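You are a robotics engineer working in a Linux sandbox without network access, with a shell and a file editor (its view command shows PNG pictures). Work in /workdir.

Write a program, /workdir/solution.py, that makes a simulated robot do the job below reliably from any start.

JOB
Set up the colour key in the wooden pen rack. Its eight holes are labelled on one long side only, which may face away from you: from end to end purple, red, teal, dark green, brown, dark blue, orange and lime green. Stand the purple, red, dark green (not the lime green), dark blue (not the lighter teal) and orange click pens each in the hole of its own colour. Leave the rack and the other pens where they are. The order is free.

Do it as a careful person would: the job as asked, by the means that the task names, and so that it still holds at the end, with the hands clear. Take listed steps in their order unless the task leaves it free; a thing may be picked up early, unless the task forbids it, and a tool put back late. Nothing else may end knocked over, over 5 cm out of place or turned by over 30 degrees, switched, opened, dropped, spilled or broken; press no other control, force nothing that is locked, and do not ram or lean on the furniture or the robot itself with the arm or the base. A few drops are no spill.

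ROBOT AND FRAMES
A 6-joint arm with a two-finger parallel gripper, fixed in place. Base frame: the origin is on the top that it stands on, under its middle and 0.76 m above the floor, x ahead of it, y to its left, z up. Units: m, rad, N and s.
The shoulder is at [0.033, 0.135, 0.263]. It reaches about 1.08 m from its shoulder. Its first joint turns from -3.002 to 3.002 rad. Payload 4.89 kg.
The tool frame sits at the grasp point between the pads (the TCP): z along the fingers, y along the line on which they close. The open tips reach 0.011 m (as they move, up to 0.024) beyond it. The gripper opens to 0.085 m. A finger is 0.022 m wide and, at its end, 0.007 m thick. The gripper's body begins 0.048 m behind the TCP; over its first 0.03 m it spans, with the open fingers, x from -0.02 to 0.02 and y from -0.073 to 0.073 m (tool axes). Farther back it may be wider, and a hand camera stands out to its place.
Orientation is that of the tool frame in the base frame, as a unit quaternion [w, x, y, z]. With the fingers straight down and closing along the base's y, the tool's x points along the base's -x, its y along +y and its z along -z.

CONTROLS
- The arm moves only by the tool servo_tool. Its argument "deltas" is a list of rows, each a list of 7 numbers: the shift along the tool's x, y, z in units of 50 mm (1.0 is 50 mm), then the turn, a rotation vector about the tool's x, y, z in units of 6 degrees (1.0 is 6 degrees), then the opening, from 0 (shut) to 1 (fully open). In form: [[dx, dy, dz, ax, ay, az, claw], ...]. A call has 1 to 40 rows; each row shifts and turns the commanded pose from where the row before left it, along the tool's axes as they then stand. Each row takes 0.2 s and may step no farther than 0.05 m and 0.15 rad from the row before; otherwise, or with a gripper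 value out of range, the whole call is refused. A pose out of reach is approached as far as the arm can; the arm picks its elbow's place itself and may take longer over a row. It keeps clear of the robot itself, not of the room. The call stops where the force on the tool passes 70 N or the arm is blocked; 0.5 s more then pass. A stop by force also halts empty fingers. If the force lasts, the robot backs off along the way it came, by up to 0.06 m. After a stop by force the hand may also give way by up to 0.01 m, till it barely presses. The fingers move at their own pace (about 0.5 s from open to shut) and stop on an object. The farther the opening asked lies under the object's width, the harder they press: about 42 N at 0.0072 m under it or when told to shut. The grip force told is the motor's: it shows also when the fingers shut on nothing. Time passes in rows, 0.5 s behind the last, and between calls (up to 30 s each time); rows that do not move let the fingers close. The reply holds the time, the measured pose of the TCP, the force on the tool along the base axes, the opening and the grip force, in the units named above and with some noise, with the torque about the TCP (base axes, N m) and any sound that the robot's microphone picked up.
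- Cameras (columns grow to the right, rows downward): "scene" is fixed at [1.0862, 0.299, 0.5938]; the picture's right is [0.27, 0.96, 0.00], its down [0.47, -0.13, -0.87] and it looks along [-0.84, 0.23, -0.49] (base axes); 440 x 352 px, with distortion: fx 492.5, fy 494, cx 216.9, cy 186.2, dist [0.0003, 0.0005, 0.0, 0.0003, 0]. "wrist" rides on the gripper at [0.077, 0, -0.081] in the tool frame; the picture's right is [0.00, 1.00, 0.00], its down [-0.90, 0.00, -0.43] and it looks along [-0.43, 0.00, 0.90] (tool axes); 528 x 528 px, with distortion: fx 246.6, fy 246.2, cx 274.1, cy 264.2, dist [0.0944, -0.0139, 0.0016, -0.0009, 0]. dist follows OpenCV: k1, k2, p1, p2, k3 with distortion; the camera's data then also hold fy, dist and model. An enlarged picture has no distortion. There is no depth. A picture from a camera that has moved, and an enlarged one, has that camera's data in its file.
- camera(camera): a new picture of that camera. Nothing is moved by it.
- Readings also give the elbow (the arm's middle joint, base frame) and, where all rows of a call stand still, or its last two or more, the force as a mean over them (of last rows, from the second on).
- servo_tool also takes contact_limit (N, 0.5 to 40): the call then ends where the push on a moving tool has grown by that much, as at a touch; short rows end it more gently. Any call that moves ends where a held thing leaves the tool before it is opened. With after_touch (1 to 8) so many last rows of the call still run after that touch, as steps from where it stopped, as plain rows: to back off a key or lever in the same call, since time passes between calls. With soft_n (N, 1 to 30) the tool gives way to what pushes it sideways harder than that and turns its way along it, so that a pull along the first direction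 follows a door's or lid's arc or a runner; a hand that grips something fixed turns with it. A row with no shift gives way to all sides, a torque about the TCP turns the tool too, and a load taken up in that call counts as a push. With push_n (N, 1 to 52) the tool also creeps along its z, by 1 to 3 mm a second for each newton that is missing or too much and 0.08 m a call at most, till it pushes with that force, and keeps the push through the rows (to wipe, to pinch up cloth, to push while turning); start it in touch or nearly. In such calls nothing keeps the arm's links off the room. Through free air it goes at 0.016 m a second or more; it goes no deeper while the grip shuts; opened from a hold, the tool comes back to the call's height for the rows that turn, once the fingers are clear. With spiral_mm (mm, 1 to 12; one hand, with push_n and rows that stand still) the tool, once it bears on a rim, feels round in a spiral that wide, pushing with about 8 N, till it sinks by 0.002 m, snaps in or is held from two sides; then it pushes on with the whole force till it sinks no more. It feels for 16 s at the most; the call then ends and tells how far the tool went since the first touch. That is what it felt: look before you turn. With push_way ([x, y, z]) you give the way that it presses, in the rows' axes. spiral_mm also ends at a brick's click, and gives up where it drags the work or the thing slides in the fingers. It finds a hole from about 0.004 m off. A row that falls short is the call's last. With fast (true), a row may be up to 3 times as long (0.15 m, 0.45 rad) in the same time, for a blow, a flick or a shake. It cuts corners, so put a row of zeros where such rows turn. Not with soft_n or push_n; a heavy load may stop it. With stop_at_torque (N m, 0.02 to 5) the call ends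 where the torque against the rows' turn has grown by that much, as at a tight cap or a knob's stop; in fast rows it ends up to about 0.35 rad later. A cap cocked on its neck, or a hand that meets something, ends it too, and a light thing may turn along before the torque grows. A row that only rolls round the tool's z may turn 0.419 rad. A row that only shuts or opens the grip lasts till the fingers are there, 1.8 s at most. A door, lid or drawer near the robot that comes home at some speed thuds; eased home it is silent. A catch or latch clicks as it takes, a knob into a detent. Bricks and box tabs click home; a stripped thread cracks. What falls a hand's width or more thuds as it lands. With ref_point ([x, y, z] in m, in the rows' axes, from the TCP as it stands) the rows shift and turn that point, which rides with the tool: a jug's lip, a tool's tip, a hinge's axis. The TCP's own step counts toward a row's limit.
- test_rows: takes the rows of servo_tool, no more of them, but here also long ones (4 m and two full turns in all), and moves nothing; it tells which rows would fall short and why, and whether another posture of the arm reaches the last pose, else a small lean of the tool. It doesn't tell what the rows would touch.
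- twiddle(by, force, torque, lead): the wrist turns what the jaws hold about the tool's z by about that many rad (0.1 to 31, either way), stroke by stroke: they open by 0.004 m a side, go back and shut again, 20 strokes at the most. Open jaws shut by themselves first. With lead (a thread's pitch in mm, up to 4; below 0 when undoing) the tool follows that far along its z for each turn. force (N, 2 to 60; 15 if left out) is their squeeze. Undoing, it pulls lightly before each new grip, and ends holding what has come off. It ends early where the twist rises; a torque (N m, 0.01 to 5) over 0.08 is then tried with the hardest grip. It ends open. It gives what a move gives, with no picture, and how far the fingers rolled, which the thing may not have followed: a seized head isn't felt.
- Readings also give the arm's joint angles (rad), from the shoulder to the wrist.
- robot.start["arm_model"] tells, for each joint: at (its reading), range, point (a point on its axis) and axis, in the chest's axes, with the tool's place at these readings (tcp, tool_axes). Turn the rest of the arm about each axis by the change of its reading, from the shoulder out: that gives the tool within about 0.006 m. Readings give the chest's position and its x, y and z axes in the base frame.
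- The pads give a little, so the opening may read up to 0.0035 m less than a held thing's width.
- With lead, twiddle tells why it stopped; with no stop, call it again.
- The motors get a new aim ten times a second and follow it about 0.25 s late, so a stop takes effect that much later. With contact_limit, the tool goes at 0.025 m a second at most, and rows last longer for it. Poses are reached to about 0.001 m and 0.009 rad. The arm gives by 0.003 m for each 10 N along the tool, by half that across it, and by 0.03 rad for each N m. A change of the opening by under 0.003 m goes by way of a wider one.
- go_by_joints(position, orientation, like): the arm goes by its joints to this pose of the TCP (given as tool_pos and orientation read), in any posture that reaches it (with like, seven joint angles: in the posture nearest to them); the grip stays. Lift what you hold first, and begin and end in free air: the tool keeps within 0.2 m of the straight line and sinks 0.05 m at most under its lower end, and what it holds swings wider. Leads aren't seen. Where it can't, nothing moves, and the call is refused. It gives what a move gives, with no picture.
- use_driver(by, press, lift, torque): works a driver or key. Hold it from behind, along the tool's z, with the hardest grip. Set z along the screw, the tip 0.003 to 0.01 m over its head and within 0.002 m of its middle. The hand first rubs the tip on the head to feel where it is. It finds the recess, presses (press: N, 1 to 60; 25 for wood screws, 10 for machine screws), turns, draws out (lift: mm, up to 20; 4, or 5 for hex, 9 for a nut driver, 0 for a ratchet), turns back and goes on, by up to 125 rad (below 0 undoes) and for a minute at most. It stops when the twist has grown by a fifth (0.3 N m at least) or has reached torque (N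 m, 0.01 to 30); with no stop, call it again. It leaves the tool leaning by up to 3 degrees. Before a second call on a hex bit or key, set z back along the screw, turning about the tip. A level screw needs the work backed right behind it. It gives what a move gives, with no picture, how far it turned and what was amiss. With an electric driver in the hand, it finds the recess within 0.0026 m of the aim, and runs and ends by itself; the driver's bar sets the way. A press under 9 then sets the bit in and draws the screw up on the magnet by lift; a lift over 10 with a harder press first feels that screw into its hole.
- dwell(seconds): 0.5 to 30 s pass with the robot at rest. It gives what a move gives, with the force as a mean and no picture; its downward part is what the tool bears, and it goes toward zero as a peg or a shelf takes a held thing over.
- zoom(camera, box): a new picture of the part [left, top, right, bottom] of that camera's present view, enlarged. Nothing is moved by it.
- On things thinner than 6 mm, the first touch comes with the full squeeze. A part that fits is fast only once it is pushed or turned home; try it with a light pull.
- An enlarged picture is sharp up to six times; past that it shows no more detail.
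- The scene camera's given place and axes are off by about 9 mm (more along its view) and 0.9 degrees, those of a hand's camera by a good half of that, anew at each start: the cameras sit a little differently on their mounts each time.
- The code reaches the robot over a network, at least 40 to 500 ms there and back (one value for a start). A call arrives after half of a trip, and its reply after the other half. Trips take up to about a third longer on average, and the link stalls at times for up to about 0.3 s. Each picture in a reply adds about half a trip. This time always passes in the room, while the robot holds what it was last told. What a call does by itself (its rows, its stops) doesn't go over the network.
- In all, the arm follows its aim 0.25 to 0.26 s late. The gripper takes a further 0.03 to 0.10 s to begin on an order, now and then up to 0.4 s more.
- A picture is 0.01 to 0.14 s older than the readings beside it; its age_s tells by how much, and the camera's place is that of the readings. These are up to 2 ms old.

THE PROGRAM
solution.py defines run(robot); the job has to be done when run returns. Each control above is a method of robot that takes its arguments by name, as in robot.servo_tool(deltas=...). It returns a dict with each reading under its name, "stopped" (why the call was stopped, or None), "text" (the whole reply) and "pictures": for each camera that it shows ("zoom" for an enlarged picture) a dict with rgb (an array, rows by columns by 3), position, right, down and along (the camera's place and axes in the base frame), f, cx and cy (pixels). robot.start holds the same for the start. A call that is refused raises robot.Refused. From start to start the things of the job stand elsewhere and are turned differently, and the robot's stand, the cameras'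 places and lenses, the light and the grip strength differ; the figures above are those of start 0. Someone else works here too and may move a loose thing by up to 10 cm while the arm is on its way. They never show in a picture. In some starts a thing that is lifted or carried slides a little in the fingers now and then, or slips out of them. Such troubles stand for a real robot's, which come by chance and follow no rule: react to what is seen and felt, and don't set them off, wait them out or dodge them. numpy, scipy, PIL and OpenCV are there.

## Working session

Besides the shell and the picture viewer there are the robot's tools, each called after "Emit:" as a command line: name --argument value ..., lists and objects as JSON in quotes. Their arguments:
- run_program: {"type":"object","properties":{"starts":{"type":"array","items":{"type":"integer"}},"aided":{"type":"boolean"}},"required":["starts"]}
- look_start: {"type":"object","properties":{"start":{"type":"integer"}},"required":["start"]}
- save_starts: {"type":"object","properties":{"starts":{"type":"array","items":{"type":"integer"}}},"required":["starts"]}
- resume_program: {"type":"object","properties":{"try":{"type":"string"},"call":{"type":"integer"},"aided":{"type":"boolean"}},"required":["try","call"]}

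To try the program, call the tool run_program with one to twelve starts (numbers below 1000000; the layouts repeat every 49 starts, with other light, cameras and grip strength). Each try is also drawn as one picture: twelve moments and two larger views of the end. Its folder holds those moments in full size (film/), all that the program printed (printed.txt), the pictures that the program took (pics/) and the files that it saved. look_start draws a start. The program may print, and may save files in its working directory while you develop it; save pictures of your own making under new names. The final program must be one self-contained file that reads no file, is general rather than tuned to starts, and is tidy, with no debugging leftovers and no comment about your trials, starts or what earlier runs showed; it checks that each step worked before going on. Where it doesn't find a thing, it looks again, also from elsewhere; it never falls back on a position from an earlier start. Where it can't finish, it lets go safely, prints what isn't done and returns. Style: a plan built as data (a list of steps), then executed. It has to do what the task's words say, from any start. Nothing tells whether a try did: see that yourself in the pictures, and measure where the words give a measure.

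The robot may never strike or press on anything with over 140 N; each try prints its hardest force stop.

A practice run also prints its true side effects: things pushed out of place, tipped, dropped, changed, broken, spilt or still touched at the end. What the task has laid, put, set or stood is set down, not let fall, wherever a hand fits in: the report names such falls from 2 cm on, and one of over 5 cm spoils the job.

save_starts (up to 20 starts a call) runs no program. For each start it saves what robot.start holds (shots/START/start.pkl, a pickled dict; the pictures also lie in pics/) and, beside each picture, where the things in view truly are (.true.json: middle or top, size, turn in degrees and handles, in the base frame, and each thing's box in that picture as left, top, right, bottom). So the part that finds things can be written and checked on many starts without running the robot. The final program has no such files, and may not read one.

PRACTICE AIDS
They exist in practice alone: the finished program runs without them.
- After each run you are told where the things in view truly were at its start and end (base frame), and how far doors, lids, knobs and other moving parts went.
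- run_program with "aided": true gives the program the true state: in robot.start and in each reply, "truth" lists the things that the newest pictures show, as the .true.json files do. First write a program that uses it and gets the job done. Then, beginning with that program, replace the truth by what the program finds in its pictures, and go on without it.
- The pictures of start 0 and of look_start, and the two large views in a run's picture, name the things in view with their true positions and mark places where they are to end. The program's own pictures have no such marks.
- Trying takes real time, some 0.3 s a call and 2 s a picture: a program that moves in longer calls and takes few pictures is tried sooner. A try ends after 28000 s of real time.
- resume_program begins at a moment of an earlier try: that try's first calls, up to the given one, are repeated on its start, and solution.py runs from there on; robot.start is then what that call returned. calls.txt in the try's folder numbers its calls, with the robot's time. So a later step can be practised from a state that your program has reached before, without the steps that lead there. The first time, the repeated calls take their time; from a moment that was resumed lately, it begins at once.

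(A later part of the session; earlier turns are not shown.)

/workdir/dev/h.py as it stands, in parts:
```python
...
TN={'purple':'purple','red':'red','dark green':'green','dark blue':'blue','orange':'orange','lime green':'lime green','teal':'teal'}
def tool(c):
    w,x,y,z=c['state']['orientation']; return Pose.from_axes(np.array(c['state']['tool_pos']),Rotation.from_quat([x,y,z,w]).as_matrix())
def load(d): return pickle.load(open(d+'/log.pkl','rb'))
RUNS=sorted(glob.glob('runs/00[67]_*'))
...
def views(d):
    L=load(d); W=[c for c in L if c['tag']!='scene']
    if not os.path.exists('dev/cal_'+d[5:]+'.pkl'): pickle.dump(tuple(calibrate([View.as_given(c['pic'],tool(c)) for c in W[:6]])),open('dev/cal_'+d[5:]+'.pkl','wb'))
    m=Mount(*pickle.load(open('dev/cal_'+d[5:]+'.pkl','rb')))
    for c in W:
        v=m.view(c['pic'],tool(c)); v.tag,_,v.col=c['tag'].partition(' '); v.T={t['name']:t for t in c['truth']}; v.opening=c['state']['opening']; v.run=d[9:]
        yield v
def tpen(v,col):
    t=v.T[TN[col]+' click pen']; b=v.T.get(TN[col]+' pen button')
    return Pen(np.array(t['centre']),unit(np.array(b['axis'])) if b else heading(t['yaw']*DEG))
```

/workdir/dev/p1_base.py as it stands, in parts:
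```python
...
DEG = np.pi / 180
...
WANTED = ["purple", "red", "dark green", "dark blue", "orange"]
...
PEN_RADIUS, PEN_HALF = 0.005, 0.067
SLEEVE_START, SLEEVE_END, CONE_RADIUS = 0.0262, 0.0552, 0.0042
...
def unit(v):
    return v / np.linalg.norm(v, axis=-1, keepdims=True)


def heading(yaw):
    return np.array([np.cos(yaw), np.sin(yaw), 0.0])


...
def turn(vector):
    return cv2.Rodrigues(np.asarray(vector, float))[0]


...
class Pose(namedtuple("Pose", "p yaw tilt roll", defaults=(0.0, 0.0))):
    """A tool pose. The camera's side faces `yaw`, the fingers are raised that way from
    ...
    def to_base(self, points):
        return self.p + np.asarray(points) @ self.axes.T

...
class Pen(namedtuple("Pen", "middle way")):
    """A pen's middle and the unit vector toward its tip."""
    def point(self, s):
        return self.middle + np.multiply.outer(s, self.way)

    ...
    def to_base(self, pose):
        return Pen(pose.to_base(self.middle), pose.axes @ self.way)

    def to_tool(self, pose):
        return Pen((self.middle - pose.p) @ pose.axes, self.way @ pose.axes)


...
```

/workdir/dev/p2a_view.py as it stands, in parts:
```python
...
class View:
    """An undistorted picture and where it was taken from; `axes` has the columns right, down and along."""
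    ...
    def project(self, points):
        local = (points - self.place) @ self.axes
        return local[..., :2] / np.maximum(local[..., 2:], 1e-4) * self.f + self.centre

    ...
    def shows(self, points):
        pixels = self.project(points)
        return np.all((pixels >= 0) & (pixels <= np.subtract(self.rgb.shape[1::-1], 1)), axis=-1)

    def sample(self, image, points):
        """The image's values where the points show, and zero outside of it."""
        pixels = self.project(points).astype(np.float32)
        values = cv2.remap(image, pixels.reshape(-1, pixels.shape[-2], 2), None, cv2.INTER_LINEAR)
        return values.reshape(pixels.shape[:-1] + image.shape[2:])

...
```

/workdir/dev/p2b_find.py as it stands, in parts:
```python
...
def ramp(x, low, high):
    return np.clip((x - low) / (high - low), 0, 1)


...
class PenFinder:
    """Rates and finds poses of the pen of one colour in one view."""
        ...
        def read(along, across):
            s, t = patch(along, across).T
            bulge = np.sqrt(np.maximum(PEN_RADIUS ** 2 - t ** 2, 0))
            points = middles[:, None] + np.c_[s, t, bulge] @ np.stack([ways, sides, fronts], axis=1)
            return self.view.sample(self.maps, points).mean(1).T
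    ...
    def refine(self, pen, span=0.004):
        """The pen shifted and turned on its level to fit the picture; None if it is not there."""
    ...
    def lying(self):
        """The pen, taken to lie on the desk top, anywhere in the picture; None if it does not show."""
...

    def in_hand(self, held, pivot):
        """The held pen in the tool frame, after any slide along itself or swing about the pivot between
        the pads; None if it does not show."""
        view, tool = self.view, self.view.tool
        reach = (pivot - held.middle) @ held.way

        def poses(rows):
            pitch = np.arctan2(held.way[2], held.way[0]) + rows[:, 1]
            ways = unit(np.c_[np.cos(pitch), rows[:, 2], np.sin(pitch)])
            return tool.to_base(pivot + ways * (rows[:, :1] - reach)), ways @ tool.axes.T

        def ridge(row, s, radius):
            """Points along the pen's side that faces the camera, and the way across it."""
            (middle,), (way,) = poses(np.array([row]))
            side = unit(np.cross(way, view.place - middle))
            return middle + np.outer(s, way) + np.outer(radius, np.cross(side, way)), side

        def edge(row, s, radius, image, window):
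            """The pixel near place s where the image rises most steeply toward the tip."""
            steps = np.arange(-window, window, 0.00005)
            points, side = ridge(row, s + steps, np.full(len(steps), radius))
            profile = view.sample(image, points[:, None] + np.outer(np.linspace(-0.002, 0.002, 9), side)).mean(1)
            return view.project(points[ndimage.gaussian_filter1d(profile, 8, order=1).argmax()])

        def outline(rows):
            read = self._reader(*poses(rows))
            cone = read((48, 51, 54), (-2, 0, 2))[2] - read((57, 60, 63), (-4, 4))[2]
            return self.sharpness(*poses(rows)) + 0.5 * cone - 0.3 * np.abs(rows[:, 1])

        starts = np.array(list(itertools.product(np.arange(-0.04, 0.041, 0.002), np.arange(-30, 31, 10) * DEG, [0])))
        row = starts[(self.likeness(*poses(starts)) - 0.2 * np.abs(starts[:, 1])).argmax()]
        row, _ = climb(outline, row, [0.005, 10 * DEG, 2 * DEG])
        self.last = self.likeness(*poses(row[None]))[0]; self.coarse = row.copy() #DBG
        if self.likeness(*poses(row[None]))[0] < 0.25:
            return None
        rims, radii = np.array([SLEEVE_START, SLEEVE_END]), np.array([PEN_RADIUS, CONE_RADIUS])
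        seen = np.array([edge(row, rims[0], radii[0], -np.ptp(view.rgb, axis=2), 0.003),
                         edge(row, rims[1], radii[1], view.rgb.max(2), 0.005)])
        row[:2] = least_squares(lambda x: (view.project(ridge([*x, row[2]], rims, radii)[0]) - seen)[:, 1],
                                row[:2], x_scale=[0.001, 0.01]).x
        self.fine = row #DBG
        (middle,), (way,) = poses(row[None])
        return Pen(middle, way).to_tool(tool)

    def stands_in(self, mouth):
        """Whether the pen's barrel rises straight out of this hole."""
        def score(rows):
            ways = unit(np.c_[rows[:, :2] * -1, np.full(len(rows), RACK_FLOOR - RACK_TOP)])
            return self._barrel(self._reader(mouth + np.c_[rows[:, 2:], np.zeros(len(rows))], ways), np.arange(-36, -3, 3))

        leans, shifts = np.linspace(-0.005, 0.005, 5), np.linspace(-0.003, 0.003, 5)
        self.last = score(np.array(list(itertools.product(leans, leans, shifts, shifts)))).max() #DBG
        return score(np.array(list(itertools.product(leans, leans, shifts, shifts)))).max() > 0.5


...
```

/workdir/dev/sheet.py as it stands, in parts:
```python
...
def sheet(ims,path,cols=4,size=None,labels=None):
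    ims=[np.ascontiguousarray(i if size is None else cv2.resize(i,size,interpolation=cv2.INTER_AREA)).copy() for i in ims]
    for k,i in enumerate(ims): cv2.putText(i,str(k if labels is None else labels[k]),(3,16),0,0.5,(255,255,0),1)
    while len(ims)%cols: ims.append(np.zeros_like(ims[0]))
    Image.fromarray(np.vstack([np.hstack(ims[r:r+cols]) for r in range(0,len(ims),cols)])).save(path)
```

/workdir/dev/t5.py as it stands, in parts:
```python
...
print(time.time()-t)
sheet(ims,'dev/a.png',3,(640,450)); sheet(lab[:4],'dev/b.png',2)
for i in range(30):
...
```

```bash
cd /workdir; cat dev/p3_desk.py dev/aided.py dev/h.py dev/sheet.py dev/t6.py
```

```text
# ---------------------------------------------------------------- the desk and the room on it

class Desk:
    """What is known of the things on the desk."""

    def __init__(self, camera):
        self.camera = camera
        self.rack = None
        self.lying = {}
        self.standing = set()
        self.clutter = None

    def distance(self, points, but=None, standing=None):
        """Each point's distance from the nearest thing other than the pen named `but`."""
        nearest = self.rack.distance(points)
        for colour, pen in self.lying.items():
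            if colour != but:
                nearest = np.minimum(nearest, pen.distance(points))
        for colour in (self.standing if standing is None else standing) - {but}:
            upright = Pen(at_height(self.rack.mouth(colour), RACK_FLOOR + PEN_HALF), -UP)
            lean = 0.002 + 0.07 * np.clip(points[..., 2] - RACK_TOP, 0, 0.09)
            nearest = np.minimum(nearest, upright.distance(points) - lean)
        if self.clutter is not None:
            nearest = np.minimum(nearest, self.clutter.query(points, distance_upper_bound=0.06)[0] - 0.002)
        return nearest

    def room(self, poses, opening, but=None, held=None, standing=None):
        """The least gap that the hand, with the pen that it holds, leaves at any of the poses."""
        outline = hand_outline(opening, self.camera)
        body = outline[outline[:, 2] < -0.02]
        if held is not None:
            outline = np.vstack([outline, held.point(np.linspace(-PEN_HALF, PEN_HALF, 15))])
        return min(min(self.distance(pose.to_base(outline), but, standing).min(), pose.to_base(body)[:, 2].min())
                   for pose in poses)


def grasp_pose(pen, s, tilt, roll, twist):
    """The pose with the fingertips down beside the pen, their lowest edge at its place s."""
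    pose = Pose(np.zeros(3), yaw_of(pen.way) + twist * DEG, tilt * DEG + np.arcsin(pen.way[2]) * np.cos(twist * DEG),
                roll * DEG)
    depth = (PEN_RADIUS - (PICK_OPEN / 2 + FINGER_THICK) * abs(np.sin(pose.roll))) / np.cos(pose.roll)
    down = turn(heading(pose.yaw) * pose.roll) @ -UP
    return pose.placing([-np.sign(pose.tilt) * FINGER_HALF, 0, FINGER_END], pen.point(s) + depth * down)


def ranked(*choices):
    """All combinations of the keys of some {value: cost} tables, the cheapest first."""
    return sorted(itertools.product(*choices), key=lambda keys: sum(c[k] for c, k in zip(choices, keys)))


# Place on the pen (m), then tilt, roll and twist (degrees), each with its cost.
STANDING_GRASPS = ranked({-0.018: 0, -0.012: 1, -0.024: 1, -0.007: 3, -0.034: 4, -0.045: 5},
                         {30: 0, 22: 1.2, 40: 2.2}, {0: 0, 5: 2.5, -5: 2.5}, {0: 0, 5: 1.5, -5: 1.5, 10: 3, -10: 3})
SHIFTING_GRASPS = ranked({0.0: 0, 0.015: 0.5, -0.012: 0.6, 0.04: 2, -0.03: 3, -0.05: 4},
                         {0: 0, 15: 1, 30: 2, 45: 3}, {0: 0, 6: 2, -6: 2, 11: 5, -11: 5, 15: 9, -15: 9},
                         {0: 0, 180: 0.1})


def choose_grasp(arm, desk, colour, grasps, gap, standing=None):
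    """The first of the grasps that is in reach and leaves this gap all the way down, or None."""
    for grasp in grasps:
        pose = grasp_pose(desk.lying[colour], *grasp)
        way_down = (pose.shifted(UP * z) for z in (0, 0.01, 0.025, 0.05, 0.08, 0.11))
        if all(desk.room([p], PICK_OPEN, colour, standing=standing) >= gap for p in way_down):
            if arm.reach(pose) and arm.reach(pose.raised_to(TRAVEL_Z)):
                return grasp
    return None


def upright_pose(held, back, tip):
    """The pose that holds the pen tip down at `tip`, with the wrist lying toward the yaw `back`."""
    across = unit(np.cross(held.way, np.cross([0, 1, 0], held.way)))
    in_tool = np.array([held.way, across, np.cross(held.way, across)])
    side = heading(back - np.pi / 2)
    in_base = np.array([-UP, side, np.cross(-UP, side)])
    return Pose.from_axes(np.zeros(3), in_base.T @ in_tool).placing(held.point(PEN_HALF), tip)

import pickle, traceback
np.set_printoptions(precision=4,suppress=True,linewidth=160)
TN={'purple':'purple','red':'red','dark green':'green','dark blue':'blue','orange':'orange'}
def run(robot):
    log=[]
    try: job(robot,log)
    except Exception: traceback.print_exc(); print(traceback.format_exc())
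    pickle.dump(log,open('log.pkl','wb'))
def job(robot,log):
    arm=Arm(robot); desk=Desk((0.077,0,-0.081)); T={}
    def snap(tag,box=None,cam='wrist'):
        c=robot.camera(camera=cam) if box is None else robot.zoom(camera=cam,box=box)
        log.append(dict(tag=tag,pic=list(c['pictures'].values())[0],truth=c['truth'],state={k:v for k,v in arm.state.items() if k not in('pictures','truth')}))
        T.update({t['name']:t for t in c['truth']})
        a,b=np.array(T['purple rack hole']['top']),np.array(T['orange rack hole']['top'])
        m=a+unit(b-a)*0.091; rk=Rack(m[0],m[1],yaw_of(b-a))
        if desk.rack and np.hypot(rk.x-desk.rack.x,rk.y-desk.rack.y)>0.002: print('RACK MOVED',tag,desk.rack,rk)
        desk.rack=rk
        for col in WANTED:
            t=T[TN[col]+' click pen']
            if col in desk.standing or col==holding: continue
            p=Pen(np.array(t['centre']),heading(t['yaw']*DEG))
            if col in desk.lying and np.linalg.norm(p.middle-desk.lying[col].middle)>0.003: print('MOVED',col,tag,arm.state['time'],desk.lying[col],t)
            desk.lying[col]=p
    holding=None
    desk.lying['lime green']=Pen(np.array([.16,.765,.005]),heading(np.pi/2))
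    def camat(x,y,z,yaw,tilt): return Pose(np.zeros(3),yaw*DEG,tilt*DEG).placing(desk.camera,np.array([x,y,z]))
    L,Rr,M=[0,0,290,290],[238,0,528,290],[129,0,419,290]
    arm.move(camat(0.29,0.57,0.46,180,8)); snap('s0',L); snap('s0',Rr); snap('scene',None,'scene')
    arm.move(camat(0.30,0.76,0.38,100,8)); snap('s1',M)
    arm.move(camat(0.30,0.51,0.29,180,35)); snap('s2',M)
    arm.move(camat(0.30,0.44,0.38,270,8)); snap('s3',M)
    arm.move(camat(0.162,0.51,0.30,180,8)); snap('s4',M)
    todo=list(WANTED)[::-1]
    todo.sort(key=lambda c: choose_grasp(arm,desk,c,STANDING_GRASPS[:40],0.004,set(WANTED)) is not None)
    for attempt in range(14):
      if not todo: break
      try:
        col=next((c for c in todo if choose_grasp(arm,desk,c,STANDING_GRASPS,0.003)),todo[0])
        g=choose_grasp(arm,desk,col,STANDING_GRASPS,0.003); direct=g is not None
        if not direct: g=choose_grasp(arm,desk,col,SHIFTING_GRASPS,0.002)
        print(arm.state['time'],col,g,direct)
        pen=desk.lying[col]; pose=grasp_pose(pen,*g)
        arm.asked_opening=FULL_OPEN
        arm.move(pose.raised_to(TRAVEL_Z)); snap('high '+col,[154,144,394,384])
        if np.linalg.norm(pen.middle-desk.lying[col].middle)>0.003: continue
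        arm.grip(PICK_OPEN)
        arm.move(pose.shifted(UP*0.03)); arm.settle(pose.shifted(UP*0.014)); snap('low '+col,[74,80,474,480])
        if np.linalg.norm(pen.middle-desk.lying[col].middle)>0.003:
            arm.move(arm.pose.raised_to(TRAVEL_Z)); continue
        t=arm.feel(pose.shifted(-UP*0.002)); e=arm.pose.p-pose.p
        if g[2]: arm.grip(0.014); arm.feel(arm.pose.shifted(-UP*0.003))
        arm.grip(0); snap('shut '+col,[74,80,474,480]); print('   touch',t,e*1000,'open',arm.opening,arm.state['force'],arm.state['finger_force'])
        held=desk.lying.pop(col).to_tool(arm.pose); holding=col
        held=Pen(held.middle*[1,0,1],unit(held.way*[1,0,1]))
        def check(tag):
            nonlocal held
            snap(tag+' '+col,[74,80,474,480]); t=T[TN[col]+' click pen']
            m=(np.array(t['centre'])-arm.pose.p)@arm.pose.axes
            b=[x for x in log[-1]['truth'] if x['name']==TN[col]+' pen button']; w=np.array(b[0]['axis'])@arm.pose.axes if b else held.way
            if np.linalg.norm(m-held.middle)>0.0018 or np.linalg.norm(w-held.way)>0.025:
                print('   SLID',tag,(m-held.middle)*1000,w,held.way,arm.opening); held=Pen(m*[1,0,1],unit(w*[1,0,1]))
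            if arm.opening<0.005: raise Trouble('lost')
        z=0.07 if desk.distance(arm.pose.p[None])[0]>-1 and desk.rack.distance(arm.pose.p)>0.11 else TRAVEL_Z
        arm.move(arm.pose.raised_to(z),step=0.025); check('lift')
        if not direct:
            C=np.array([[x,y,0.005] for x in np.arange(.3,.41,.02) for y in np.arange(.42,.76,.02)])
            spot=max(C,key=lambda c: desk.distance(Pen(c,pen.way).point(np.linspace(-.067,.067,9))).min())
            down=arm.pose.placing(held.middle,spot)
            arm.move(down.raised_to(z),down.shifted(UP*0.015)); arm.feel(down.shifted(-UP*0.004)); arm.grip(0.016); holding=None
            arm.move(arm.pose.raised_to(TRAVEL_Z)); snap('laid '+col); continue
        mouth=desk.rack.mouth(col)
        opts=[(min(desk.room([upright_pose(held,h*DEG,mouth+UP*dz) for dz in(-0.048,-0.02,0.015)],RELEASE_OPEN),0.008)-abs(h+15)*1e-5,h) for h in range(-40,41,5) if arm.reach(upright_pose(held,h*DEG,mouth))]
        rm,h=max(opts); print('   back',h,round(rm,4),'z',z); h*=DEG
        off=upright_pose(held,h,mouth+UP*0.025+heading(h)*0.06)
        arm.move(off._replace(tilt=0.0,p=at_height(off.p+heading(h)*0.07,max(z,0.12))),off); check('off')
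        mouth=desk.rack.mouth(col)
        arm.move(upright_pose(held,h,mouth+UP*0.025)); arm.settle(upright_pose(held,h,mouth+UP*0.012)); check('hover'); snap('hover2 '+col,[174,50,374,250])
        mouth=desk.rack.mouth(col); errs=[]
        for dz in (0.005,-0.004,-0.014,-0.056):
            goal=upright_pose(held,h,mouth+UP*dz); t=arm.feel(goal); errs.append(((arm.pose.p-goal.p)*1000).round(1).tolist())
            if t: break
        print('   ins',errs,t,held.to_base(arm.pose).point(PEN_HALF),arm.state['force']); check('in')
        arm.grip(RELEASE_OPEN); holding=None
        arm.move(arm.pose.shifted(heading(h)*0.06+UP*0.035),step=0.02); desk.standing.add(col); snap('done '+col,[114,40,434,360]); print('   ',T[TN[col]+' click pen'])
        if T[TN[col]+' click pen']['centre'][2]>0.07: todo.remove(col)
        else: desk.standing.discard(col); snap('x')
        arm.move(arm.pose.raised_to(TRAVEL_Z)._replace(tilt=0.0))
      except Trouble as e:
        print('TROUBLE',arm.state['time'],e,arm.state['text'][-200:],arm.pose); holding=None
        arm.move(arm.pose.raised_to(TRAVEL_Z+0.03),arm.pose.raised_to(TRAVEL_Z+0.03)._replace(tilt=0.0)); arm.grip(FULL_OPEN)
        arm.move(camat(0.29,0.57,0.46,180,8)); snap('lost',L); snap('lost',Rr); print(T[TN[col]+' click pen'])
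    arm.asked_opening=FULL_OPEN
    arm.move(camat(0.33,0.51,0.29,180,40)); snap('end',M)
    arm.move(camat(0.162,0.51,0.32,180,8)); snap('end2',M)
    print('todo',todo)
    if abs(robot.start['tool_pos'][0]-0.0648)<1e-3:
        arm.move(Pose(np.array([0.4,0.5,0.35]),200*DEG,0),Pose(np.array([0.35,0.45,0.45]),200*DEG,85*DEG)); snap('up')
import sys,pickle,time,glob; sys.path.insert(0,'dev')
from sheet import sheet
for f in sorted(glob.glob('dev/p[0-9]*.py')): exec(compile(open(f).read(),f,'exec'))
np.set_printoptions(precision=2,suppress=True,linewidth=170)
TN={'purple':'purple','red':'red','dark green':'green','dark blue':'blue','orange':'orange','lime green':'lime green','teal':'teal'}
def tool(c):
    w,x,y,z=c['state']['orientation']; return Pose.from_axes(np.array(c['state']['tool_pos']),Rotation.from_quat([x,y,z,w]).as_matrix())
def load(d): return pickle.load(open(d+'/log.pkl','rb'))
RUNS=sorted(glob.glob('runs/00[67]_*'))

import os
def views(d):
    L=load(d); W=[c for c in L if c['tag']!='scene']
    if not os.path.exists('dev/cal_'+d[5:]+'.pkl'): pickle.dump(tuple(calibrate([View.as_given(c['pic'],tool(c)) for c in W[:6]])),open('dev/cal_'+d[5:]+'.pkl','wb'))
    m=Mount(*pickle.load(open('dev/cal_'+d[5:]+'.pkl','rb')))
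    for c in W:
        v=m.view(c['pic'],tool(c)); v.tag,_,v.col=c['tag'].partition(' '); v.T={t['name']:t for t in c['truth']}; v.opening=c['state']['opening']; v.run=d[9:]
        yield v
def tpen(v,col):
    t=v.T[TN[col]+' click pen']; b=v.T.get(TN[col]+' pen button')
    return Pen(np.array(t['centre']),unit(np.array(b['axis'])) if b else heading(t['yaw']*DEG))
import numpy as np,cv2
from PIL import Image
def sheet(ims,path,cols=4,size=None,labels=None):
    ims=[np.ascontiguousarray(i if size is None else cv2.resize(i,size,interpolation=cv2.INTER_AREA)).copy() for i in ims]
    for k,i in enumerate(ims): cv2.putText(i,str(k if labels is None else labels[k]),(3,16),0,0.5,(255,255,0),1)
    while len(ims)%cols: ims.append(np.zeros_like(ims[0]))
    Image.fromarray(np.vstack([np.hstack(ims[r:r+cols]) for r in range(0,len(ims),cols)])).save(path)
exec(open('dev/h.py').read())
for d in RUNS:
    V=list(views(d)); out=[]
    for v in V[:6]+V[-2:]:
        r=find_rack(v); out.append(v.tag+(' -' if r is None else ' %.1f %.1f'%(r.x*1000,r.y*1000)))
    rk=find_rack(V[5]); print(d,*out,label_match(V[3],rk),sep=' | ')
    errs=[];sc=[];neg=[];t=time.time();n=0
    for v in V[:46]:
        if v.tag in('s0','s1','s2','s3','s4','high','low'):
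            for col in (WANTED if v.tag!='low' else [v.col]):
                F=PenFinder(v,col); p=F.lying(); tp=tpen(v,col); n+=1
                vis=v.shows(tp.point(np.array([-0.025,0.055]))).all() and tp.middle[2]<0.01
                if p is None:
                    neg.append(F.last)
                    if vis: print('   miss',v.tag,v.col,col,F.last)
                elif np.linalg.norm(p.middle-tp.middle)>0.003: print('   wrong',v.tag,v.col,col,F.last,(p.middle-tp.middle)*1000,vis)
                else: errs.append([(p.middle-tp.middle)@tp.way*1000,(p.middle-tp.middle)@np.cross(UP,tp.way)*1000,wrap(yaw_of(p.way)-yaw_of(tp.way))/DEG]); sc.append(F.last)
    print('   lying',np.mean(errs,0),np.std(errs,0),np.sort(sc)[:4],np.sort(neg)[-4:],round((time.time()-t)/n,2))
    out=[]
    for v in V[:46]:
        if v.tag=='low': pen=PenFinder(v,v.col).lying()
        if v.tag=='shut':
            h=(PenFinder(v,v.col).refine(pen) or pen).to_tool(v.tool); held=Pen(h.middle*[1,0,1],unit(h.way*[1,0,1])); pivot=held.point((np.array([-0.007,0,0.021])-held.middle)@held.way); out.append('\n     '+v.col[-6:])
        if v.tag in('shut','lift','off','hover','hover2'):
            F=PenFinder(v,v.col); p=F.in_hand(held,pivot)
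            out.append(v.tag+' none %.2f'%F.last if p is None else '%s %.1f %.1f° %.1f° (%.1f)'%(v.tag,F.fine[0]*1000,F.fine[1]/DEG,F.fine[2]/DEG,F.last))
        if v.tag=='done':
            F=PenFinder(v,v.col); F.stands_in(rk.mouth(v.col)); a=F.last; F.stands_in(rk.mouth(LABELS[{0:1,1:2,3:4,5:4,6:7}[LABELS.index(v.col)]])); out.append('st %.2f/%.2f'%(a,F.last))
    print(*out,sep=' | ')
```

```bash
cd /workdir; cat > dev/t7.py <<'EOF'
exec(open('dev/h.py').read())
ims=[];lab=[]
for d in RUNS[2:]:
    V=[v for v in views(d) if v.tag in('shut','lift','off','hover')]
    for v in V[4*RUNS.index(d)-8:4*RUNS.index(d)-4]:
        ims.append(v.picture['rgb']); lab.append(v.run+' '+v.tag+' '+v.col)
sheet(ims,'dev/a.png',4,(400,400),lab)
EOF
python3 dev/t7.py
```

```text
(no output)
```

View /workdir/dev/a.png

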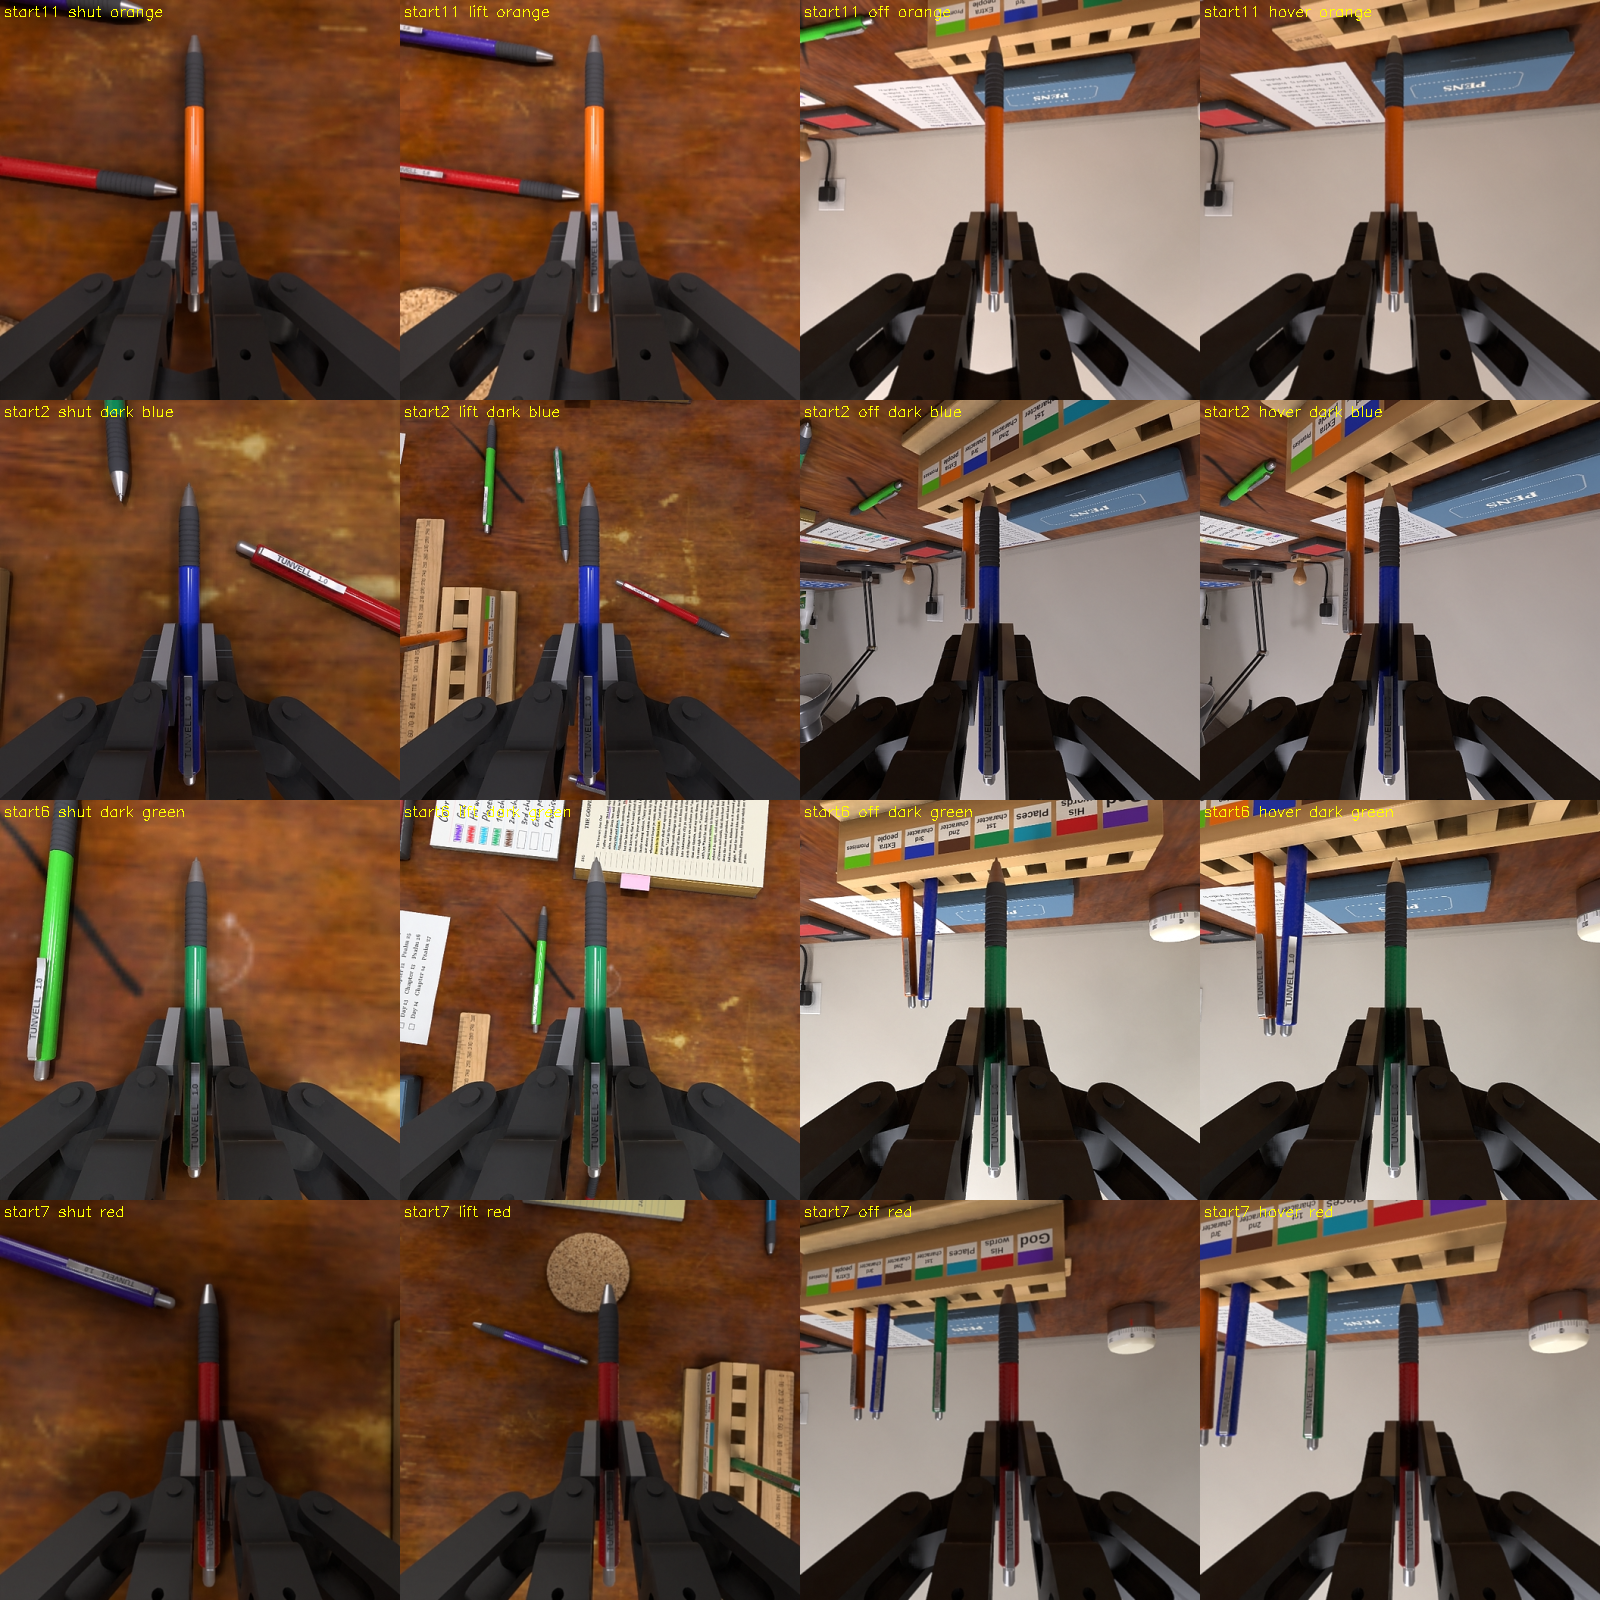

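```bash
cd /workdir; cat > dev/t7.py <<'EOF'
exec(open('dev/h.py').read())
data=[]
for d in RUNS:
    for v in list(views(d))[:46]:
        if v.tag=='shut':
            tp=tpen(v,v.col)
            h=(PenFinder(v,v.col).refine(Pen(tp.middle,unit(tp.way*[1,1,0]))) or tp).to_tool(v.tool); held=Pen(h.middle*[1,0,1],unit(h.way*[1,0,1]))
        if v.tag in('shut','lift','off','hover') and v.opening>0.005:
            data.append((v.picture,v.place,v.axes,tuple(v.tool),v.run,v.tag,v.col,tuple(held),tuple(tpen(v,v.col).to_tool(v.tool))))
pickle.dump(data,open('dev/inhand.pkl','wb'))
rows=[]
for pic,place,axes,tl,run,tag,col,held,tr in data:
    v=View(pic,place,axes,Pose(*tl)); p=Pen(*held).to_base(v.tool)
    s=np.arange(-0.09,0.08,0.00025); side=v.tool.axes[:,1]; front=unit(np.cross(side,p.way)); front*=np.sign(front@(v.place-p.middle))
    P=p.point(s)[None]+np.linspace(-0.007,0.007,22)[:,None,None]*side+front*0.003
    rows.append(np.clip(v.sample(v.rgb,P)*1.5,0,255).astype(np.uint8)); rows[-1][0]=255
n=(len(rows)+1)//2
while len(rows)<2*n: rows.append(rows[0]*0)
from PIL import Image
Image.fromarray(np.hstack([np.vstack(rows[:n]),np.vstack(rows[n:])])).save('dev/a.png'); print(len(rows))
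EOF
python3 dev/t7.py
```

```text
108
```

View /workdir/dev/a.png

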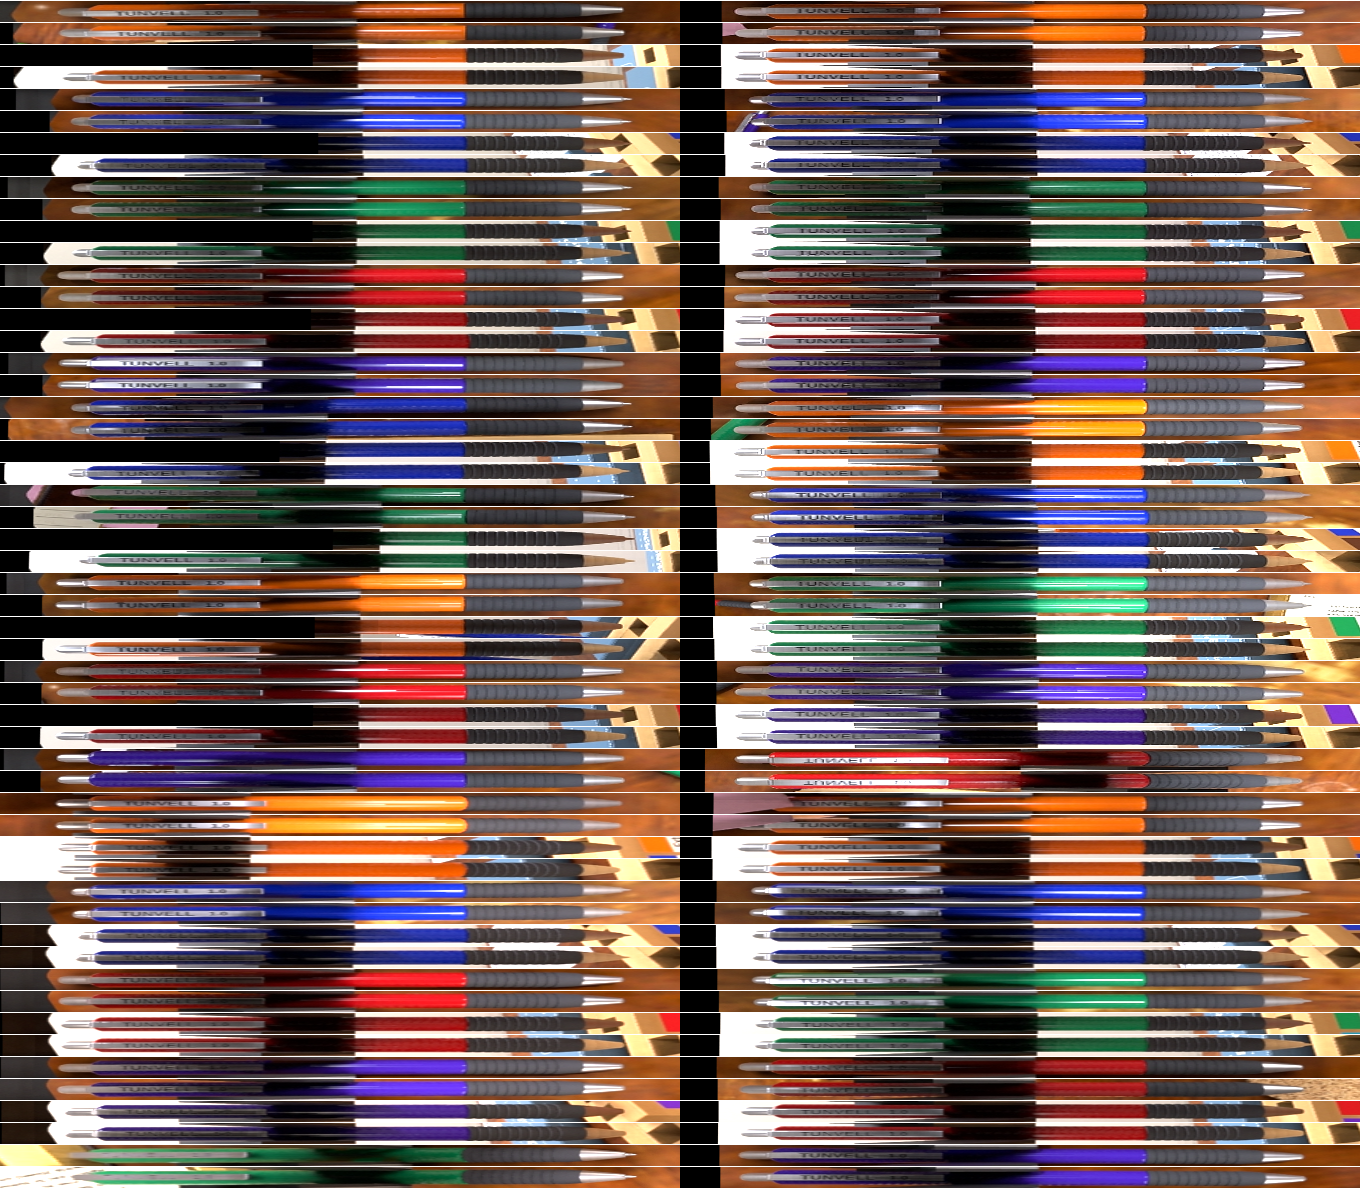

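```bash
cd /workdir; python3 - <<'EOF'
s=open('dev/p2b_find.py').read()
a=s.index('    def in_hand('); b=s.index('    def stands_in(')
new='''    def in_hand(self, held, pivot):
        """The held pen in the tool frame, after any slide along itself or swing about its place `pivot`
        between the pads, told from the two ends of its sleeve; None if it does not show."""
        view, tool, cell = self.view, self.view.tool, 0.0001

        def slipped(slide, swing):
            way = turn([0, swing, 0]) @ held.way
            return Pen(held.point(pivot) + (slide - pivot) * way, way)

        def ridge(pen, s):
            """Points along the side of a held pen that faces the camera."""
            radius = np.interp(s, (SLEEVE_START, SLEEVE_END), (PEN_RADIUS, CONE_RADIUS))
            return tool.to_base(pen.point(s) + np.outer(radius, np.cross([0, 1, 0], pen.way)))

        def sides(profile, length):
            """The profile's means over this length behind and ahead of each place."""
            count = round(length / cell)
            mean = ndimage.uniform_filter1d(profile, count)
            return np.roll(mean, count // 2), np.roll(mean, -count // 2)

        def steepest(profile, near):
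            slope = ndimage.gaussian_filter1d(profile, 4, order=1)
            return np.where(np.abs(places - places[near]) < 0.0012, slope, -np.inf).argmax()

        places = np.arange(-0.02, 0.11, cell)
        line = ridge(held, places)
        strip = line[:, None] + np.outer(np.linspace(-0.002, 0.002, 9), tool.axes[:, 1])
        (tint, _, rubber), rgb = view.sample(self.maps, strip).mean(1).T, view.sample(view.rgb, strip).mean(1)
        rim_score = sides(tint, 0.006)[0] * sides(rubber, 0.003)[1] * sides(rubber, 0.02)[1] * (1 - sides(tint, 0.02)[1])
        self.last = rim_score.max() #DBG
        if rim_score.max() < 0.3:
            return None
        rim = steepest(-np.ptp(rgb, axis=1), rim_score.argmax())
        beyond = places - places[rim]
        sleeve = np.median(rgb[(beyond > 0.003) & (beyond < 0.02)], axis=0)
        unlike = ramp((rgb - sleeve).max(1) / (sleeve.mean() + 15), 0.1, 0.35)
        end = steepest(rgb.max(1), np.argmax((beyond > 0.015) & (ndimage.uniform_filter1d(unlike, 30) > 0.5)))
        seen = view.project(line[[rim, end]])[:, 1]

        def misses(slip):
            return view.project(ridge(slipped(*slip), np.array([SLEEVE_START, SLEEVE_END])))[:, 1] - seen

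        slide, swing = least_squares(misses, [0, 0], bounds=([-0.06, -0.6], [0.06, 0.6]), x_scale=[0.001, 0.01]).x
        self.fine = slide, swing #DBG
        return slipped(slide, swing if abs(swing) > 2 * DEG else 0.0)

'''
open('dev/p2b_find.py','w').write(s[:a]+new+s[b:])
EOF
cat > dev/t8.py <<'EOF'
exec(open('dev/h.py').read())
out=[]
for pic,place,axes,tl,run,tag,col,held,tr in pickle.load(open('dev/inhand.pkl','rb')):
    v=View(pic,place,axes,Pose(*tl)); held=Pen(*held); tr=Pen(*tr)
    pivot=(np.array([-0.007,0,0.021])-held.middle)@held.way
    F=PenFinder(v,col); p=F.in_hand(held,pivot)
    if tag=='shut': out.append('\n'+run[5:]+' '+col[-6:]+' %.0f'%(pivot*1000))
    out.append('none %.2f'%F.last if p is None else '%4.1f %4.1f° (%.1f) [%4.1f°]'%(F.fine[0]*1000,F.fine[1]/DEG,F.last,np.cross(held.way,tr.way)[1]/DEG))
print(*out,sep=' | ')
EOF
python3 dev/t8.py
```

```text
1 orange -17 | -0.2  0.0° (1.0) [-0.0°] |  0.1 -0.0° (1.0) [-0.1°] |  0.3 -0.4° (1.0) [-0.3°] |  0.3 -0.4° (1.0) [ 0.1°] | 
1 k blue -14 |  0.0  0.0° (0.9) [-0.0°] | -0.3  0.3° (0.9) [-0.0°] |  0.1  0.3° (1.0) [ 0.5°] |  0.2  0.3° (1.0) [ 0.0°] | 
1  green -16 |  1.9 -16.7° (1.0) [ 0.0°] |  1.6 -16.7° (1.0) [-0.0°] | -0.2  0.9° (1.0) [-0.2°] | -0.3  0.6° (1.0) [ 0.1°] | 
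1 red -17 | -0.1  0.3° (1.0) [ 0.0°] | -0.1  0.3° (1.0) [-0.0°] |  0.3  0.3° (1.0) [-0.0°] |  0.8  0.3° (1.0) [-0.3°] | 
1 purple -16 |  0.1  0.3° (0.7) [ 0.0°] | -0.1  0.0° (0.7) [ 0.0°] | 
5 k blue -24 |  0.0  0.0° (0.9) [-0.0°] |  0.1  0.3° (1.0) [-0.0°] | -0.5  1.1° (1.0) [ 0.0°] | -0.8  1.1° (1.0) [ 0.1°] | 
5  green -11 | -0.0  0.4° (0.6) [ 0.0°] |  0.3 -0.0° (0.5) [-0.1°] |  0.5 -0.0° (0.9) [ 0.0°] |  0.5 -0.0° (0.9) [ 0.2°] | 
5 orange -15 | -0.1  0.6° (0.9) [ 0.0°] | -0.3  0.6° (1.0) [ 0.0°] | -0.4  1.0° (1.0) [ 0.2°] | -0.2  0.6° (0.9) [ 0.0°] | 
5 red -16 | -0.2  0.9° (1.0) [ 0.0°] |  0.1  0.3° (0.9) [ 0.0°] |  0.0  1.2° (1.0) [ 0.3°] |  0.3  0.9° (1.0) [-0.2°] | 
5 purple -16 | -0.1  0.9° (1.0) [ 0.0°] | -0.1  0.9° (1.0) [ 0.1°] | 
11 orange -43 | -0.3  0.3° (0.9) [-0.0°] | -0.5  0.2° (0.9) [-0.0°] | -0.5  0.5° (0.9) [-0.2°] | -0.8  0.5° (0.9) [ 0.2°] | 
11 k blue -17 | -0.2  0.5° (0.8) [ 0.0°] | -0.0  0.3° (0.8) [ 0.0°] |  0.2  0.5° (0.9) [ 0.0°] | -0.2  0.3° (0.9) [ 0.0°] | 
11 red -17 | -0.1  0.5° (1.0) [-0.0°] | -0.0  0.3° (1.0) [-0.0°] |  0.1  0.8° (1.0) [-0.3°] |  0.1  0.5° (1.0) [ 0.1°] | 
11 purple -17 | -0.1  0.3° (1.0) [-0.0°] | -0.0  0.8° (1.0) [ 0.1°] |  0.3  0.5° (1.0) [ 0.6°] |  0.7  0.5° (1.0) [ 0.4°] | 
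11  green -8 | -6.6 -34.4° (1.0) [ 0.0°] | -6.3 -34.4° (1.0) [ 0.1°] | 
2 orange -17 |  2.0 -14.1° (1.0) [-0.0°] |  1.7 -14.1° (1.0) [ 0.1°] | -0.5  1.3° (0.9) [-0.1°] | -0.5  1.3° (0.9) [ 0.0°] | 
2 k blue -16 | -0.2  1.3° (0.8) [-0.0°] |  0.1  1.0° (0.8) [-0.0°] | -0.3  1.0° (1.0) [-0.3°] | -0.1  1.0° (0.9) [-0.0°] | 
2  green -18 | -0.2  1.0° (1.0) [ 0.0°] |  0.1  0.5° (1.0) [ 0.0°] | -0.1  1.0° (1.0) [ 0.1°] | -0.0  1.0° (1.0) [-0.1°] | 
2 red -16 | -0.1  1.3° (1.0) [ 0.0°] | -0.4  1.0° (1.0) [ 0.1°] | -0.2  1.5° (1.0) [ 0.1°] | -0.1  1.5° (1.0) [ 0.0°] | 
2 purple -17 | -0.2  1.5° (1.0) [ 0.0°] | -0.2  1.2° (1.0) [ 0.2°] | 
6 orange -18 | -0.2  0.9° (1.0) [-0.0°] | -0.7  1.1° (1.0) [-0.0°] | -0.8  0.9° (1.0) [-0.4°] | -0.9  0.9° (1.0) [-0.2°] | 
6 k blue -17 | -0.2  0.9° (1.0) [ 0.0°] |  0.3  0.9° (1.0) [ 0.0°] |  0.3  1.1° (1.0) [ 0.2°] |  0.4  0.9° (1.0) [ 0.1°] | 
6  green -17 | -0.1  1.1° (0.8) [-0.0°] |  0.1  0.9° (0.8) [-0.0°] | -0.3  0.9° (1.0) [ 0.2°] | -0.2  0.9° (1.0) [-0.3°] | 
6 purple -17 | -0.1  1.1° (1.0) [ 0.0°] | -0.3  0.9° (1.0) [ 0.0°] | -0.5  0.9° (1.0) [-0.2°] | -0.6  0.9° (1.0) [ 0.1°] | 
6 red 12 |  8.6  8.5° (1.0) [ 0.0°] |  4.6 -4.1° (1.0) [ 0.0°] | 
7 orange -18 | -0.0 -1.4° (1.0) [-0.0°] | -0.5 -0.7° (1.0) [ 0.0°] | -0.5  1.0° (0.9) [-0.0°] | -0.7  0.3° (0.9) [-0.0°] | 
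7 k blue -17 | -0.2  0.0° (0.8) [ 0.0°] | -0.5  0.0° (0.8) [ 0.0°] | -0.5  0.5° (1.0) [-0.2°] | -0.5  0.3° (1.0) [-0.2°] | 
7  green -16 | -0.1  0.0° (0.7) [ 0.0°] |  0.3  0.3° (0.8) [ 0.0°] |  0.4  0.3° (1.0) [ 0.1°] |  0.2  0.5° (1.0) [ 0.3°] | 
7 red -17 | -0.1  0.3° (1.0) [-0.0°] | -0.0  0.5° (1.0) [ 0.1°] |  0.1  0.5° (1.0) [ 0.4°] | -0.0  0.5° (1.0) [-0.1°] | 
7 purple -16 | -0.0  0.3° (1.0) [ 0.0°] |  0.4  0.8° (1.0) [ 0.0°]
```

```bash
cd /workdir; cat > dev/t9.py <<'EOF'
exec(open('dev/h.py').read())
from multiprocessing import Pool
def one(d):
    ims=[];lab=[];sc=[];neg=[]
    for v in views(d):
        if v.tag in('s0','s1','s2','s3','s4','high','low','end','end2'):
            for col in (WANTED+['lime green'] if v.tag!='low' else [v.col]):
                F=PenFinder(v,col); p=F.lying()
                if TN[col]+' click pen' not in v.T: 
                    tp=Pen(np.array([.16,.765,.005]),heading(np.pi/2))
                    if p is None or np.linalg.norm(p.middle-tp.middle)<0.02: continue
                else: tp=tpen(v,col)
                vis=v.shows(tp.point(np.array([-0.025,0.055]))).all() and tp.middle[2]<0.01
                bad=(p is None and vis) or (p is not None and np.linalg.norm(p.middle-tp.middle)>0.003)
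                if bad:
                    im=v.picture['rgb'].copy(); q=p or tp
                    a,b=v.project(q.point(np.array([-.067,.067]))).astype(int); cv2.line(im,tuple(a.tolist()),tuple(b.tolist()),(0,255,255) if p else (255,0,255),1); cv2.circle(im,tuple(b.tolist()),4,(0,255,255),1)
                    ims.append(im); lab.append('%s %s %s %.2f'%(v.run,v.tag,col,F.last))
                elif p: sc.append(F.last)
                else: neg.append(F.last)
    print(d,np.sort(sc)[:5],np.sort(neg)[-4:])
    return ims,lab
cv2.setNumThreads(1)
with Pool(6) as P: R=P.map(one,RUNS)
ims=sum([r[0] for r in R],[]); lab=sum([r[1] for r in R],[]); print(lab)
if ims: sheet(ims[:12],'dev/a.png',4,(380,380),lab)
EOF
nproc; time python3 dev/t9.py
```

```text
2
runs/006_start1 [0.59 0.69 0.72 0.74 0.83] [0.13 0.23 0.26 0.36]
runs/007_start2 [0.63 0.67 0.74 0.84 0.9 ] [0.3  0.33 0.36 0.37]
runs/007_start7 [0.48 0.61 0.85 0.88 0.91] [0.3  0.37 0.44 0.44]
runs/007_start6 [0.59 0.81 0.88 0.89 0.89] [0.25 0.35 0.39 0.43]
runs/006_start5 [0.57 0.69 0.69 0.73 0.79] [0.22 0.24 0.3  0.44]
runs/007_start11 [0.73 0.74 0.75 0.75 0.81] [0.44 0.45 0.45 0.45]
['start1 low orange 0.58', 'start1 high orange 0.59', 'start1 high orange 0.51', 'start1 high orange 0.61', 'start1 end purple 0.58', 'start1 end red 0.49', 'start5 high orange 1.00', 'start5 high dark green 0.47', 'start5 high orange 0.54', 'start5 high orange 0.51', 'start11 high orange 0.54', 'start11 high orange 0.49', 'start11 high orange 0.45', 'start11 high orange 0.46', 'start11 end purple 0.54', 'start2 high orange 0.59', 'start2 high orange 0.71', 'start2 high orange 0.53', 'start2 high orange 0.59', 'start2 end red 0.74', 'start2 end orange 0.47', 'start6 s0 orange 0.73', 'start6 high orange 0.52', 'start6 high orange 0.73',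 'start6 end purple 0.81', 'start6 end red 0.46', 'start6 end dark green 0.52', 'start6 end dark blue 0.55', 'start7 high orange 0.51', 'start7 high orange 0.84', 'start7 end purple 0.79', 'start7 end red 0.50', 'start7 end orange 0.47']
real	0m32.078s
user	0m56.710s
sys	0m2.737s
```

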